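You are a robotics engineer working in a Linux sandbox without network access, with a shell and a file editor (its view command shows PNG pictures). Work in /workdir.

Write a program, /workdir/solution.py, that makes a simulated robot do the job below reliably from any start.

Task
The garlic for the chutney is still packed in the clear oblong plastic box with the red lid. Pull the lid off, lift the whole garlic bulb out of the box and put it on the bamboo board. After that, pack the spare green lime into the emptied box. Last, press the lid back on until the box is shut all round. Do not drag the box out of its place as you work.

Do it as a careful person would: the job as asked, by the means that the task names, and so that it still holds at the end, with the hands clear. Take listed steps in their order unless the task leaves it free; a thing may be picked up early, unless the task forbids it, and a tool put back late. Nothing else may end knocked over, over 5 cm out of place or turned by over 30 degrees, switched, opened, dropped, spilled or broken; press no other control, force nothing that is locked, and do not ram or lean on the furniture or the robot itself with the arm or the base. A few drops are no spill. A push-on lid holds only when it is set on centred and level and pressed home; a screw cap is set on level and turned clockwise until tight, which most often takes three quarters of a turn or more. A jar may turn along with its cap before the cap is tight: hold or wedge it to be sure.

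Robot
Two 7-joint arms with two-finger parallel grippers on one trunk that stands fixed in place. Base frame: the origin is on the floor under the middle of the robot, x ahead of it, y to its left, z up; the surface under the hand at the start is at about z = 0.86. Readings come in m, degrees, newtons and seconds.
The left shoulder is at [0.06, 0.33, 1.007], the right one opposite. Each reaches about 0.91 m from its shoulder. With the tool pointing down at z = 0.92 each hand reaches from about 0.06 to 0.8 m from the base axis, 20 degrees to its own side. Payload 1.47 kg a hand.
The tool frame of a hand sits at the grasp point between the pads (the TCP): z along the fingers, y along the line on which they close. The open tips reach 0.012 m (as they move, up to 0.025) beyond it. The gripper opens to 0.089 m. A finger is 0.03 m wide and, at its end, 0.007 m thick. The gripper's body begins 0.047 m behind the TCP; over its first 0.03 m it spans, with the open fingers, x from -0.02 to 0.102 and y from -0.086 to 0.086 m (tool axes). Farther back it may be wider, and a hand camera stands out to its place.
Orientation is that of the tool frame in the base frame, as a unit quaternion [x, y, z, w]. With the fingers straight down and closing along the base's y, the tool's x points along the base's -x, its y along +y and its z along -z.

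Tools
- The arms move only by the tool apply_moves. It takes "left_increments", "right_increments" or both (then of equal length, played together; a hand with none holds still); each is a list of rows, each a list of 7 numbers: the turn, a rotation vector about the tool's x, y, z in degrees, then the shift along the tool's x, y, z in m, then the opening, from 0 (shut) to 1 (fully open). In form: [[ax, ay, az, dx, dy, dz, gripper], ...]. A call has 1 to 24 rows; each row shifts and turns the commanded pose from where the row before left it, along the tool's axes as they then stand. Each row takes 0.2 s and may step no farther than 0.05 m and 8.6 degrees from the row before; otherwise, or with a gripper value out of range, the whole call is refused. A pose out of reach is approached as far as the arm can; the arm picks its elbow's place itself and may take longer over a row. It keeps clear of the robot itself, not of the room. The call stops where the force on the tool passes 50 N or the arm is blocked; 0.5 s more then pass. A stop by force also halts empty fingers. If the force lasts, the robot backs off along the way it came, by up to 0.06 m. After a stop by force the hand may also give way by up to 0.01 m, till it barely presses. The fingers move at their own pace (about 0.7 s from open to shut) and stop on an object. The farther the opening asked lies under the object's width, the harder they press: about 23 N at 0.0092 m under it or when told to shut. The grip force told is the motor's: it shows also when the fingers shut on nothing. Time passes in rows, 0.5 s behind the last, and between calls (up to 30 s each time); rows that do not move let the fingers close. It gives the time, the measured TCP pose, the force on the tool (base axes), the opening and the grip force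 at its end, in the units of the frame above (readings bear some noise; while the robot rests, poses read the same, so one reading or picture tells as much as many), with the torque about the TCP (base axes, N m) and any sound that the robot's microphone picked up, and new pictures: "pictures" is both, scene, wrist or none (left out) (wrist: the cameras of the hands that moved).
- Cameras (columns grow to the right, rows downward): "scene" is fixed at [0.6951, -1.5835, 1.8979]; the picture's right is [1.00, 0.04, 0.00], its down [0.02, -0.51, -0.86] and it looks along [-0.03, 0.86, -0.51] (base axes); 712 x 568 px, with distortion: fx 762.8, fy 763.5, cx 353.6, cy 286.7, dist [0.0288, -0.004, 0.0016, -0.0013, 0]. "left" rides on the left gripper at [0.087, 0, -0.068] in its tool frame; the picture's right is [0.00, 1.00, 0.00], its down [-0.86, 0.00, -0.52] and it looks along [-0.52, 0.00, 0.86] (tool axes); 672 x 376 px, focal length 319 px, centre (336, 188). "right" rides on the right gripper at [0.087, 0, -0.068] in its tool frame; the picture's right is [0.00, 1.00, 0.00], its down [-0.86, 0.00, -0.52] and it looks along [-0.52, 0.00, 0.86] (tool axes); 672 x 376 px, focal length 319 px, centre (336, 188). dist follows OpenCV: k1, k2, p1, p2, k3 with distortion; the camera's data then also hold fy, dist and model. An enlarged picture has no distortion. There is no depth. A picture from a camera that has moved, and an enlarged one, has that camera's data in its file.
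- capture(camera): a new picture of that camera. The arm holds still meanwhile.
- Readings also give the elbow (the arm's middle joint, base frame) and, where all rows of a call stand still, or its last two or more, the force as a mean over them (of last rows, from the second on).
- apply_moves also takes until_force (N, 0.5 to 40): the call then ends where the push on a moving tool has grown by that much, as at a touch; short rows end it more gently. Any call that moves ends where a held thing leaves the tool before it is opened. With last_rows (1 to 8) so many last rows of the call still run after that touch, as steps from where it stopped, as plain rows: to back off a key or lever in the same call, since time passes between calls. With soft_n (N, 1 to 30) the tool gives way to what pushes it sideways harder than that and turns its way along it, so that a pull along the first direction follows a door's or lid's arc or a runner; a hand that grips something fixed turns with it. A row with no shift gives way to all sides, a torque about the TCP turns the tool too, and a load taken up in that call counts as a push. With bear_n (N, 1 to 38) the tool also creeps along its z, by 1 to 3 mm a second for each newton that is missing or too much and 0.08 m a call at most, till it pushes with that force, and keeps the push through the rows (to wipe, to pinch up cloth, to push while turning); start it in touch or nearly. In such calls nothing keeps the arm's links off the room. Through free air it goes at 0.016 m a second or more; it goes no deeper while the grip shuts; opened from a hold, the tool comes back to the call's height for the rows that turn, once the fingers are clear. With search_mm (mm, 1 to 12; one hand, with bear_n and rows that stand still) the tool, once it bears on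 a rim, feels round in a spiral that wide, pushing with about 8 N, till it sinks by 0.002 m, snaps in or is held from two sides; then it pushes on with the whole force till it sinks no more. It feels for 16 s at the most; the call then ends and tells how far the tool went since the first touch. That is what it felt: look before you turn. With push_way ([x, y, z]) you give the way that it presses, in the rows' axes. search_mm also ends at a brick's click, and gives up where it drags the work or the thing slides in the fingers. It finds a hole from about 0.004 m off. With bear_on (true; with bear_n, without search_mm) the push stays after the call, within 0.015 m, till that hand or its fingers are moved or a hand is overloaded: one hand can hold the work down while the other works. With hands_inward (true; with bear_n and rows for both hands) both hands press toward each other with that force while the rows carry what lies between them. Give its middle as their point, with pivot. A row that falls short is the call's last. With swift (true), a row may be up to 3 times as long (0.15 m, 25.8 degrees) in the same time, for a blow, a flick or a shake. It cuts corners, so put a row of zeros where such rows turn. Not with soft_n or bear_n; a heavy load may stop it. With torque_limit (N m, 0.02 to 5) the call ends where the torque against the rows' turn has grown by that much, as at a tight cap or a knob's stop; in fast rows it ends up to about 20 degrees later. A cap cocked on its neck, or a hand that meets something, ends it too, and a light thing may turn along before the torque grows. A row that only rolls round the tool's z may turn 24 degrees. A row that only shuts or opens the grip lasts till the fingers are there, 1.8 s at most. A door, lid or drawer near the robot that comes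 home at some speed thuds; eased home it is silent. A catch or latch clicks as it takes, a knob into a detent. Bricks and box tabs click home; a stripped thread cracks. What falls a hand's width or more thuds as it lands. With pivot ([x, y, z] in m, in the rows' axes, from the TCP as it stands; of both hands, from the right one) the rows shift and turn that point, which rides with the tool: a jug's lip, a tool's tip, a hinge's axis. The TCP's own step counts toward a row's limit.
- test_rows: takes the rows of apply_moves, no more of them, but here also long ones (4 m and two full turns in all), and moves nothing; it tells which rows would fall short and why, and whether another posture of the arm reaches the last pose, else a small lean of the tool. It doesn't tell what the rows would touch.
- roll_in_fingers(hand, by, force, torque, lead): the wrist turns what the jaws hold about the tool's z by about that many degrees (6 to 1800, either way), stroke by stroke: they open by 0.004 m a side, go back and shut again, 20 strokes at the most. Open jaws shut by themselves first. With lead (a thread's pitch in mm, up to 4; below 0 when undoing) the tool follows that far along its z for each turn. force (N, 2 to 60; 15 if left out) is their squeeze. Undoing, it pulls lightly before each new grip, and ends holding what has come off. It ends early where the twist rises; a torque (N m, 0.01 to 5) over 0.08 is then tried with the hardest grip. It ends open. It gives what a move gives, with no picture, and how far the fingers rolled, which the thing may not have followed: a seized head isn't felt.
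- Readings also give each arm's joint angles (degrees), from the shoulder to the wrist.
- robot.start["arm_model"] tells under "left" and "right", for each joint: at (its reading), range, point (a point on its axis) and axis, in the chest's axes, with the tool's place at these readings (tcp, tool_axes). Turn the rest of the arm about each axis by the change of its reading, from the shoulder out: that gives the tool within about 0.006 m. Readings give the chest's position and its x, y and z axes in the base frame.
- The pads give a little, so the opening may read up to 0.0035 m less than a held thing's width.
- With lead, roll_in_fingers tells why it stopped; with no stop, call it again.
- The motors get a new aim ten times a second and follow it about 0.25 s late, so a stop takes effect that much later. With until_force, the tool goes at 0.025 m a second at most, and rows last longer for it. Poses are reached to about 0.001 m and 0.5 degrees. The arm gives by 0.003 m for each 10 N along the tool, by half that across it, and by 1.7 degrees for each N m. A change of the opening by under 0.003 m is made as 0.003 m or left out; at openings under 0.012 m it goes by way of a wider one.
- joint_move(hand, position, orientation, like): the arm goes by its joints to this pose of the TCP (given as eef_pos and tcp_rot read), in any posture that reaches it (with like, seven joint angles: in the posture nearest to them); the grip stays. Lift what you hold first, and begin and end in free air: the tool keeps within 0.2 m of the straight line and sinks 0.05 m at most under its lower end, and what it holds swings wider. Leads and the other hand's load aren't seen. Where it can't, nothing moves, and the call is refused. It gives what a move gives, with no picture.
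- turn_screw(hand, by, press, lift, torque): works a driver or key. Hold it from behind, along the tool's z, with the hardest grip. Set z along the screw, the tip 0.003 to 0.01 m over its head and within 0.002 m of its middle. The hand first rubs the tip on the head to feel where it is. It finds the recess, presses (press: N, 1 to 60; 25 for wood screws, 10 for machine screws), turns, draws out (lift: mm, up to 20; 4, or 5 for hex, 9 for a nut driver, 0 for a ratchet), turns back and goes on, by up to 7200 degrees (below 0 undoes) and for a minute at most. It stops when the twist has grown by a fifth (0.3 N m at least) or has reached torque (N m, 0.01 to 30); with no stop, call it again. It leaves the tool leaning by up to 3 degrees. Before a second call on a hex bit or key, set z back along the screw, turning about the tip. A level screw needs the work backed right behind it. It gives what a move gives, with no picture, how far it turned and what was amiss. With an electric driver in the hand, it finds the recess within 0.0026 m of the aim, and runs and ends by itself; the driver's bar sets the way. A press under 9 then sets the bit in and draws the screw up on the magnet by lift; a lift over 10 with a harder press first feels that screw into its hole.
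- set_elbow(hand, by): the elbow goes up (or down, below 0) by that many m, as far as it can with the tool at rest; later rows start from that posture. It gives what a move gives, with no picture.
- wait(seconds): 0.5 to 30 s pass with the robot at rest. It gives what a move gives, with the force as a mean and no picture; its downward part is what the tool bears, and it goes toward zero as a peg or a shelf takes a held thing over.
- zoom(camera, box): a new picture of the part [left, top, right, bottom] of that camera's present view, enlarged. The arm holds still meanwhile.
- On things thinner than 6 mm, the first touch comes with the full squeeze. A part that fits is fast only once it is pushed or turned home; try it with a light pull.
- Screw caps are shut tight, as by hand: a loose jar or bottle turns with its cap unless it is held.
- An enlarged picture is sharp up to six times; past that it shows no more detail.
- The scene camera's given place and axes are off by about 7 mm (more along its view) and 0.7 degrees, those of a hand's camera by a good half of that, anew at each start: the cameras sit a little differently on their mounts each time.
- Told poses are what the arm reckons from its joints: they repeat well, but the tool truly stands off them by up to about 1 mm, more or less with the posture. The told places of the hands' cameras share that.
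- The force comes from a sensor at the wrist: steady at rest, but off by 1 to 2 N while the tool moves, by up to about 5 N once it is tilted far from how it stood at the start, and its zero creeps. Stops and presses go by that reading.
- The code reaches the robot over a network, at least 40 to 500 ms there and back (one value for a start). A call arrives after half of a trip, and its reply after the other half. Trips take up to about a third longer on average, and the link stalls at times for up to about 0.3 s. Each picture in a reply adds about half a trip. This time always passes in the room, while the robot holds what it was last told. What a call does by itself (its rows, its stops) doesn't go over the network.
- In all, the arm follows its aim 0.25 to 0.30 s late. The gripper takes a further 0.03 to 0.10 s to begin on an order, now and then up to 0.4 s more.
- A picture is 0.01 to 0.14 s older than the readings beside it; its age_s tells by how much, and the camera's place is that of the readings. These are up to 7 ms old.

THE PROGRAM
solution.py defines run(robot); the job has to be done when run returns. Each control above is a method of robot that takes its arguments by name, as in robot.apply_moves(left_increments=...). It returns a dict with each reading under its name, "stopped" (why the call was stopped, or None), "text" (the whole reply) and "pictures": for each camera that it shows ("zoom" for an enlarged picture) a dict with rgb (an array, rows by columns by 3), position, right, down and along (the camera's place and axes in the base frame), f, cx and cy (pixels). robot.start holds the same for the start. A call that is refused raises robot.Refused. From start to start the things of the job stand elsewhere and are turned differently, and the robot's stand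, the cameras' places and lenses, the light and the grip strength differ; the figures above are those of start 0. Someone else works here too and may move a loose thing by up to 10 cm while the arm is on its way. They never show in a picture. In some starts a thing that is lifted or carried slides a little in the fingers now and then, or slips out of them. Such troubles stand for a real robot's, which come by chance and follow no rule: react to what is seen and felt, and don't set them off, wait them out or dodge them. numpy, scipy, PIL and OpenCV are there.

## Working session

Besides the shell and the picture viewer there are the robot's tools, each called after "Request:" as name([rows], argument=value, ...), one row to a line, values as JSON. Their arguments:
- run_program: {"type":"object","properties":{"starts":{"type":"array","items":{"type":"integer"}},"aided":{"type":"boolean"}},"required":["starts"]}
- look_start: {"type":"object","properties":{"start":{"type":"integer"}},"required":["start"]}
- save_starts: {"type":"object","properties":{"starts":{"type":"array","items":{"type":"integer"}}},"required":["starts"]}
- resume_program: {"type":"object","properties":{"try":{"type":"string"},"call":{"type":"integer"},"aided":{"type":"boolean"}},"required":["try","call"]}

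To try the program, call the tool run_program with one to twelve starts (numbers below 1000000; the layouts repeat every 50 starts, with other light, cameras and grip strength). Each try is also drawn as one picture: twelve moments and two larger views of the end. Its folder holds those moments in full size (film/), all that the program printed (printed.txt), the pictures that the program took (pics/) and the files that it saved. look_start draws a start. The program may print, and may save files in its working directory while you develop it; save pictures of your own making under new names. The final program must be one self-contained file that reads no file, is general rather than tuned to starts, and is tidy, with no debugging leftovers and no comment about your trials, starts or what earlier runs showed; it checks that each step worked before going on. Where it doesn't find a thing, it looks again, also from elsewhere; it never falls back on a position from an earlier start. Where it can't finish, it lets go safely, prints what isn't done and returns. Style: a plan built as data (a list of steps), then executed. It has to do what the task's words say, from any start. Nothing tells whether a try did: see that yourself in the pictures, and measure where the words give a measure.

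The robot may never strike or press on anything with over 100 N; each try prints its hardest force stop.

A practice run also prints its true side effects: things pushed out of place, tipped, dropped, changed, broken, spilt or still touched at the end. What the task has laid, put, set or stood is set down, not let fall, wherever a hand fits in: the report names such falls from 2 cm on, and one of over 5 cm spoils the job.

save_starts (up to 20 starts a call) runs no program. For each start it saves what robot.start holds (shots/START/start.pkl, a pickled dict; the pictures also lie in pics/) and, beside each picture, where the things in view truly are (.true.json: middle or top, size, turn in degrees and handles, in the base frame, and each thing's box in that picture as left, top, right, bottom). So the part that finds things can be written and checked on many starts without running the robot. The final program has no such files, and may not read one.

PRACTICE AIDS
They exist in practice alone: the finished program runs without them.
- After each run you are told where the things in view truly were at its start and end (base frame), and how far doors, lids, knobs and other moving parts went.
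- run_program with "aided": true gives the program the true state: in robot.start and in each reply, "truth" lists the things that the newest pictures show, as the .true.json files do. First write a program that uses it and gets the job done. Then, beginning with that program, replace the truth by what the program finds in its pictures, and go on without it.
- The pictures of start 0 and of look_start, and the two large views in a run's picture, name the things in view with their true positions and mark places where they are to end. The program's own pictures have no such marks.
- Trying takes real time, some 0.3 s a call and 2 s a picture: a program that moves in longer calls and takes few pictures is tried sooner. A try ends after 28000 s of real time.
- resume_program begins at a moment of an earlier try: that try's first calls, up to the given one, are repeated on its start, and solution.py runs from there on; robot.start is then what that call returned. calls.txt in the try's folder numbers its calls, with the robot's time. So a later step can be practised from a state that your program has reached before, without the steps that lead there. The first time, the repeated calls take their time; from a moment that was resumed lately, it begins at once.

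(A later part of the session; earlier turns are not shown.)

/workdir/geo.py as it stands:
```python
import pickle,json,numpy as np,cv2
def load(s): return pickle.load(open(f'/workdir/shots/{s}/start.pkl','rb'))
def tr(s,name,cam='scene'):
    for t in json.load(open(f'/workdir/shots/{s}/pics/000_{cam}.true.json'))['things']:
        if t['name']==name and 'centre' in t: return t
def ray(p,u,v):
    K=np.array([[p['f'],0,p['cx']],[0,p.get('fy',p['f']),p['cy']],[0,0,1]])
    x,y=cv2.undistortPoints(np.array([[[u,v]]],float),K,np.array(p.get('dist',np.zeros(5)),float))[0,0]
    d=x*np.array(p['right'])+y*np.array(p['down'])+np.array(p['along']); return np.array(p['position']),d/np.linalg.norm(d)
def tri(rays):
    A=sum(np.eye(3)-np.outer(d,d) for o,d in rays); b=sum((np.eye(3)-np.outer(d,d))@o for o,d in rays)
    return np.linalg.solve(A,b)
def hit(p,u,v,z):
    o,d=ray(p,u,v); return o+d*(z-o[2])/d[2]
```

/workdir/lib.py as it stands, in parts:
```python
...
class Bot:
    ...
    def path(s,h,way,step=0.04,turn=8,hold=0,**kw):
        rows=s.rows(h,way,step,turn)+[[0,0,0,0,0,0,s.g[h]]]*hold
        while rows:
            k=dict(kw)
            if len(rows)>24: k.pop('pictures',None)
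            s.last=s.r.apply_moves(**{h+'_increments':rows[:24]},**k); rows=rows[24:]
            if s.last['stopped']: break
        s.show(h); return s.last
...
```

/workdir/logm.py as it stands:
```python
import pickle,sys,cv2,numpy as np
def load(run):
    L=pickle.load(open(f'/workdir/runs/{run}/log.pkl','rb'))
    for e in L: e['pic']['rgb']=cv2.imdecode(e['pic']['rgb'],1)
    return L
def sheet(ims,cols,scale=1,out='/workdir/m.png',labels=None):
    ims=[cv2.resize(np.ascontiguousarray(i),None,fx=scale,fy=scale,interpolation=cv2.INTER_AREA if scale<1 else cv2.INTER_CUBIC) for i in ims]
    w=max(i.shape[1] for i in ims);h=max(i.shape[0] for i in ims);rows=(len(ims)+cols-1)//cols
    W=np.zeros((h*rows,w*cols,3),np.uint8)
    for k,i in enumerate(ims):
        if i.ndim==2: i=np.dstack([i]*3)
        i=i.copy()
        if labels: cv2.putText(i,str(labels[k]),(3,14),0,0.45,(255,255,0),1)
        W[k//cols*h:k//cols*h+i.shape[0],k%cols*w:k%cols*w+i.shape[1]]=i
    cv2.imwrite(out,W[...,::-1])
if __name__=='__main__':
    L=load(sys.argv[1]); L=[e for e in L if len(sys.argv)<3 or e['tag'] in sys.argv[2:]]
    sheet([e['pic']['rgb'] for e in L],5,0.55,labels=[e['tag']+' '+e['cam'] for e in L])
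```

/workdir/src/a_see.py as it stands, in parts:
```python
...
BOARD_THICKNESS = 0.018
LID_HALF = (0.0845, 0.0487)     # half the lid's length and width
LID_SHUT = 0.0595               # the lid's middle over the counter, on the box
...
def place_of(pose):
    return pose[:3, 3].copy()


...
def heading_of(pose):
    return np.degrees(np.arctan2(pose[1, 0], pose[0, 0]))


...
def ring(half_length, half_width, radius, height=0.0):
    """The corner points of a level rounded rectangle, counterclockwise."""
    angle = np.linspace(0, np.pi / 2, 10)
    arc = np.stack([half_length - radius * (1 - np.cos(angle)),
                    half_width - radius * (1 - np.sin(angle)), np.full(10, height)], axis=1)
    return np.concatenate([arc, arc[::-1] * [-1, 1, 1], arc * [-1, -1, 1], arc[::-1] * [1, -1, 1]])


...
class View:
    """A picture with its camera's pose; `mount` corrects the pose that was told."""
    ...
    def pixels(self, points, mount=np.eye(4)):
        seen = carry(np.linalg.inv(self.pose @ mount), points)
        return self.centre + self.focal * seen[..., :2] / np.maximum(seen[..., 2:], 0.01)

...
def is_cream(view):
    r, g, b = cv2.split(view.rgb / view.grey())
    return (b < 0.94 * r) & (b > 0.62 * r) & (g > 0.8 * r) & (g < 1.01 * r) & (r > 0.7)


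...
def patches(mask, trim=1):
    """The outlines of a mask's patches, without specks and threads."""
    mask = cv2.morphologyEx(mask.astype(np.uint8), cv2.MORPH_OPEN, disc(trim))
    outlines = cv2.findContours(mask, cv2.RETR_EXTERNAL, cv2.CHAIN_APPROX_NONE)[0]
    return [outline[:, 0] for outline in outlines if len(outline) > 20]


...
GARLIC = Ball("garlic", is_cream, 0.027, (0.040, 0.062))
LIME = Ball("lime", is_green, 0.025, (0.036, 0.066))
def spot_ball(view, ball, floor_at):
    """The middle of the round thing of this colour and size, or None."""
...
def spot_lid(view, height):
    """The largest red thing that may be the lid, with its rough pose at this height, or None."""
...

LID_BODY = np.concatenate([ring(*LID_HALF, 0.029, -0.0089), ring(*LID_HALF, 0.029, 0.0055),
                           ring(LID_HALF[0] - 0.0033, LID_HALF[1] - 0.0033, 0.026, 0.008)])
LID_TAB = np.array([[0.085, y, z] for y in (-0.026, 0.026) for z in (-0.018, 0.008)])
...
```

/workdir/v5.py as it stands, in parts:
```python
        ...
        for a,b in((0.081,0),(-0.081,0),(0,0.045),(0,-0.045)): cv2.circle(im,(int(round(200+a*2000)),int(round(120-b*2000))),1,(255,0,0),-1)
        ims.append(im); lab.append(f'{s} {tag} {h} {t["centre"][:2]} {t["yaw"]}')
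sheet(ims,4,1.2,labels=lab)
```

```bash
cd /workdir && python - <<'E'
s=open('src/a_see.py').read()
s=s.replace('LID_HALF = (0.0845, 0.0487)','LID_HALF = (0.0847, 0.0487)')
s=s.replace('''ring(*LID_HALF, 0.029, -0.0089), ring(*LID_HALF, 0.029, 0.0055),
                           ring(LID_HALF[0] - 0.0033, LID_HALF[1] - 0.0033, 0.026, 0.008)])''','''ring(*LID_HALF, 0.03, -0.0092), ring(*LID_HALF, 0.03, 0.0053),
                           ring(LID_HALF[0] - 0.0027, LID_HALF[1] - 0.0027, 0.0273, 0.0071)])''')
open('src/a_see.py','w').write(s)
E
cat > v9.py <<'E'
import sys,time; sys.path.insert(0,'src')
import a_see as S; from a_see import *
import geo
from logm import load,sheet
np.set_printoptions(precision=0,suppress=True,linewidth=200)
for s in range(30):
    st=geo.load(s); b=np.array(geo.tr(s,'food box')['centre']); l=np.array((geo.tr(s,'lime') or geo.tr(s,'lime','left'))['centre']); o=f'{s:2d}'
    for c in('scene','left','right'):
        v=View(st['pictures'][c]); p=spot_lid(v,0.922); q=spot_ball(v,LIME,lambda p:0.86); g=spot_ball(v,GARLIC,lambda p:0.86)
        o+=f' | {c[0]} lid {None if p is None else str((place_of(p.pose)-b)[:2]*1000)+str(round(heading_of(p.pose)))+" "+str(round(p.area*1e4))} lime {None if q is None else (q-l)[:2]*1000} {"" if g is None else "G"+str((g-b)[:2]*1000)}'
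    print(o)
for s in [1,3,8,12,19,22]:
    L=load(f'008_start{s}')
    for e in L:
        v=View(e['pic']); T=e['truth']; o=''
        for ball,n in((LIME,'lime'),(GARLIC,'garlic bulb')):
            q=spot_ball(v,ball,lambda p:0.878 if p[0]>T['food box']['centre'][0]+0.13 else 0.862)
            if q is not None: o+=f' {n} {(q-T[n]["centre"])*1000}'
        if s in(1,22) or 'garlic' in o or 'garlic' in e['tag']: print(s,e['tag'],e['cam'],o)
E
python v9.py
```

```text
 0 | s lid [-10.   8.]2 177 lime [-11.  14.]  | l lid [ 2. -6.]0 171 lime [-0. -3.]  | r lid [-7. -2.]0 162 lime [ -5. -13.] 
 1 | s lid [ -0. -15.]0 105 lime [ -3. -16.]  | l lid [  2. -11.]0 188 lime [1. 1.]  | r lid [ 1. -5.]0 166 lime None 
 2 | s lid [-18. -29.]0 198 lime [-12. -32.]  | l lid [-6.  1.]0 158 lime [-8. -0.]  | r lid [-4. -4.]0 160 lime [-5. -7.] 
 3 | s lid [21. -9.]0 115 lime [23. -3.]  | l lid [-4.  5.]0 130 lime None  | r lid [-3.  3.]-1 167 lime None 
 4 | s lid [ 13. -19.]-1 182 lime [ 18. -14.]  | l lid [-2.  7.]0 160 lime [-1. -2.]  | r lid [12.  6.]0 181 lime None 
 5 | s lid [-11. -16.]2 177 lime [-14. -19.]  | l lid [-10.   5.]0 163 lime [-5.  3.]  | r lid [ 1. -0.]0 137 lime None 
 6 | s lid [ -1. -34.]-1 175 lime [  2. -52.]  | l lid [-7.  5.]0 140 lime [-4. -0.] G[-246.  341.] | r lid [7. 2.]1 171 lime None 
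 7 | s lid [-11.  29.]-2 95 lime None  | l lid [-2.  1.]0 178 lime [-5.  4.]  | r lid [-9.  3.]0 162 lime [-6.  4.] 
 8 | s lid [ 12. -12.]-2 166 lime [ 18. -18.]  | l lid [0. 3.]-1 163 lime [ 3. -6.]  | r lid [ 0. -4.]0 160 lime None 
 9 | s lid [ 11. -22.]3 187 lime [ 11. -22.]  | l lid [-3.  2.]1 147 lime [-4.  1.]  | r lid [-1. -1.]0 161 lime [ 1. -1.] 
10 | s lid [-20. -12.]2 193 lime [-23.  -8.]  | l lid [-7.  0.]0 161 lime [-6. -2.]  | r lid [-2.  4.]0 167 lime [-1.  4.] 
11 | s lid [ -9. -20.]1 95 lime [-10. -20.]  | l lid [-9.  1.]-1 138 lime [-6. -1.]  | r lid [9. 5.]0 181 lime [11.  8.] 
12 | s lid [ -1. -16.]-1 73 lime [ -3. -13.]  | l lid [-3. -1.]0 163 lime [-2. -3.]  | r lid [-15.  -3.]0 156 lime None 
13 | s lid [ -6. -11.]-2 183 lime [ -7. -12.]  | l lid [-1.  6.]0 168 lime [1. 5.]  | r lid [ 8. -3.]0 163 lime [ 6. -6.] 
14 | s lid [-23.  27.]0 156 lime None  | l lid [2. 5.]1 175 lime [0. 8.]  | r lid [-0.  2.]1 171 lime [-2.  5.] 
15 | s lid [ 23. -10.]1 174 lime None  | l lid [ 3. -1.]0 165 lime [ 2. -3.]  | r lid [-7. -7.]0 160 lime [ -7. -11.] 
16 | s lid [-32. -41.]0 201 lime [-28. -39.]  | l lid [-3.  4.]1 160 lime [0. 3.]  | r lid [ 4. -2.]0 163 lime [ 7. -1.] 
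17 | s lid [ -0. -17.]-7 102 lime [ 0. -5.]  | l lid [2. 1.]0 173 lime [4. 3.]  | r lid [-6. -6.]0 148 lime [-2. -9.] 
18 | s lid [ 19. -69.]13 72 lime [ 15. -72.]  | l lid [-2.  6.]0 161 lime [-1. -4.]  | r lid [1. 6.]0 165 lime None 
19 | s lid [-8. -1.]0 175 lime [-10.   3.]  | l lid [-2. -2.]-1 166 lime [ 1. -3.]  | r lid [1. 4.]0 167 lime None 
20 | s lid [ 14. -52.]20 106 lime None  | l lid [-3. -1.]0 154 lime [ 0. -2.]  | r lid [-6. -4.]0 162 lime [-1. -9.] 
21 | s lid [ 8. 12.]0 192 lime [ 6. 13.]  | l lid [ 3. -1.]0 166 lime [ 3. -1.]  | r lid [5. 0.]0 174 lime [ 3. -0.] 
22 | s lid [ -7. -29.]-1 103 lime [ -7. -39.]  | l lid [-3. -4.]0 167 lime [-0. -7.]  | r lid [-1. -3.]0 159 lime None 
23 | s lid [-19.   3.]-4 151 lime [-20.  45.] G[143. -20.] | l lid [-1. -3.]0 169 lime [ 1. -3.]  | r lid [-10.   1.]0 160 lime None 
24 | s lid [ 10. -27.]0 100 lime [ 11. -35.]  | l lid [-5.  2.]0 133 lime [-3.  2.]  | r lid [-1. -4.]0 167 lime [ 1. -8.] 
25 | s lid [1. 9.]2 203 lime [ 4. 17.]  | l lid [-5.  2.]0 160 lime [-5. -2.]  | r lid [-5. -1.]0 152 lime [-4. -5.] 
26 | s lid [-15.   5.]7 86 lime [-23.  30.]  | l lid [ 0. -5.]-1 181 lime [3. 7.]  | r lid [9. 6.]1 176 lime None 
27 | s lid [10.  3.]-2 180 lime [8. 7.]  | l lid [-1.  2.]0 166 lime [-2.  2.]  | r lid [-3. -2.]0 164 lime [-5. -3.] 
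28 | s lid [-7. 25.]9 98 lime None  | l lid [10. -1.]0 166 lime [ 9. -0.]  | r lid [ 2. -3.]0 165 lime [ 3. -7.] 
29 | s lid [14. 39.]2 234 lime [ 6. 40.]  | l lid [-3.  3.]0 165 lime [-1.  1.]  | r lid [-3. -3.]0 159 lime [ 0. -9.] 
1 start scene  lime [ -1. -20.   3.]
1 start right 
1 start left  lime [-1. -1.  3.]
1 cal0 right 
1 cal90 right 
1 cal0 right 
1 cal-90 right  garlic bulb [-181.   -6.   -1.]
1 lime left  lime [2. 7. 3.]
1 cal0 left  lime [ 2. 12.  3.]
1 cal90 left 
1 cal0 left 
1 cal-90 left 
1 board left 
1 prehold left 
1 prepinch right 
1 pinched right 
1 lidcarry right 
1 liddown right 
1 open left  garlic bulb [ 7.  4. -1.]
1 pregarlic left  garlic bulb [-3.  6. -1.]
1 garlicup left 
1 garlicover left 
1 garlicdown left  garlic bulb [4. 4. 1.]
1 lime left  lime [2. 8. 3.]
1 prelime left  lime [-4.  1.  3.]
1 limeup left 
1 limeover left 
1 limedown left  lime [-4.  1. -1.]
1 open right  lime [-5. -2. -1.]
1 lidlying right  lime [-7.  4. -1.]
1 prepinch2 right 
1 lidover right 
1 lidloose right 
1 shut right 
3 open left  garlic bulb [ 5. -1. -1.]
3 pregarlic left  garlic bulb [ 1.  5. -1.]
3 garlicup left 
3 garlicover left 
3 garlicdown left  garlic bulb [-0.  0.  1.]
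8 open left  garlic bulb [ 4.  1. -1.]
8 pregarlic left  garlic bulb [ 0.  6. -1.]
8 garlicup left 
8 garlicover left 
8 garlicdown left  garlic bulb [1. 0. 1.]
8 limedown left  lime [ 1.  0. -1.] garlic bulb [-17.  -0.   1.]
12 cal-90 right  garlic bulb [-188.    1.   -1.]
19 open left  garlic bulb [ 7.  3. -1.]
19 pregarlic left  garlic bulb [-2.  8. -1.]
19 garlicup left 
19 garlicover left 
19 garlicdown left  garlic bulb [4. 0. 1.]
19 limedown left  lime [-2.  1. -1.] garlic bulb [-14.   2.   1.]
22 start scene  lime [ -6. -44.   3.]
22 start right 
22 start left  lime [-2. -9.  3.]
22 cal0 right 
22 cal90 right 
22 cal0 right 
22 cal-90 right 
22 lime left  lime [2. 1. 3.]
22 cal0 left 
22 cal90 left 
22 cal0 left 
22 cal-90 left 
22 board left 
22 prehold left 
22 prepinch right 
22 pinched right 
22 lidcarry right 
22 liddown right 
22 open left  garlic bulb [ 4.  3. -1.]
22 pregarlic left  garlic bulb [-3.  5. -1.]
22 garlicup left 
22 garlicover left 
22 garlicdown left  garlic bulb [-0.  3.  1.]
22 lime left  lime [2. 1. 3.]
22 prelime left  lime [-4. -2.  3.]
22 limeup left 
22 limeover left 
22 limedown left  lime [-4. -1.  0.] garlic bulb [-19.  -0.   1.]
22 open right  lime [1. 3. 0.] garlic bulb [-552.  324.  -15.]
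22 lidlying right  lime [-0.  4.  0.]
22 prepinch2 right 
22 lidover right 
22 lidloose right 
22 shut right 
```

```bash
cd /workdir && cat > v10.py <<'E'
import sys,time; sys.path.insert(0,'src')
import a_see as S; from a_see import *
from logm import load,sheet
ims=[];lab=[]
for s in [1,3,19,22]:
    L=load(f'008_start{s}')
    for tag,h in(('open','left'),('pregarlic','left'),('garlicdown','left'),('cal-90','right')):
        e=[e for e in L if e['tag']==tag and e['cam']==h][0]; v=View(e['pic']); im=e['pic']['rgb'].copy()
        cv2.polylines(im,patches(is_cream(v),2),True,(0,0,255),1)
        q=v.pixels(np.array(e['truth']['garlic bulb']['centre'])); cv2.circle(im,tuple(q.round().astype(int)),2,(255,0,0),-1)
        ims.append(im); lab.append(f'{s} {tag}')
sheet(ims,4,0.72,labels=lab)
E
python v10.py
```

```text
(no output)
```

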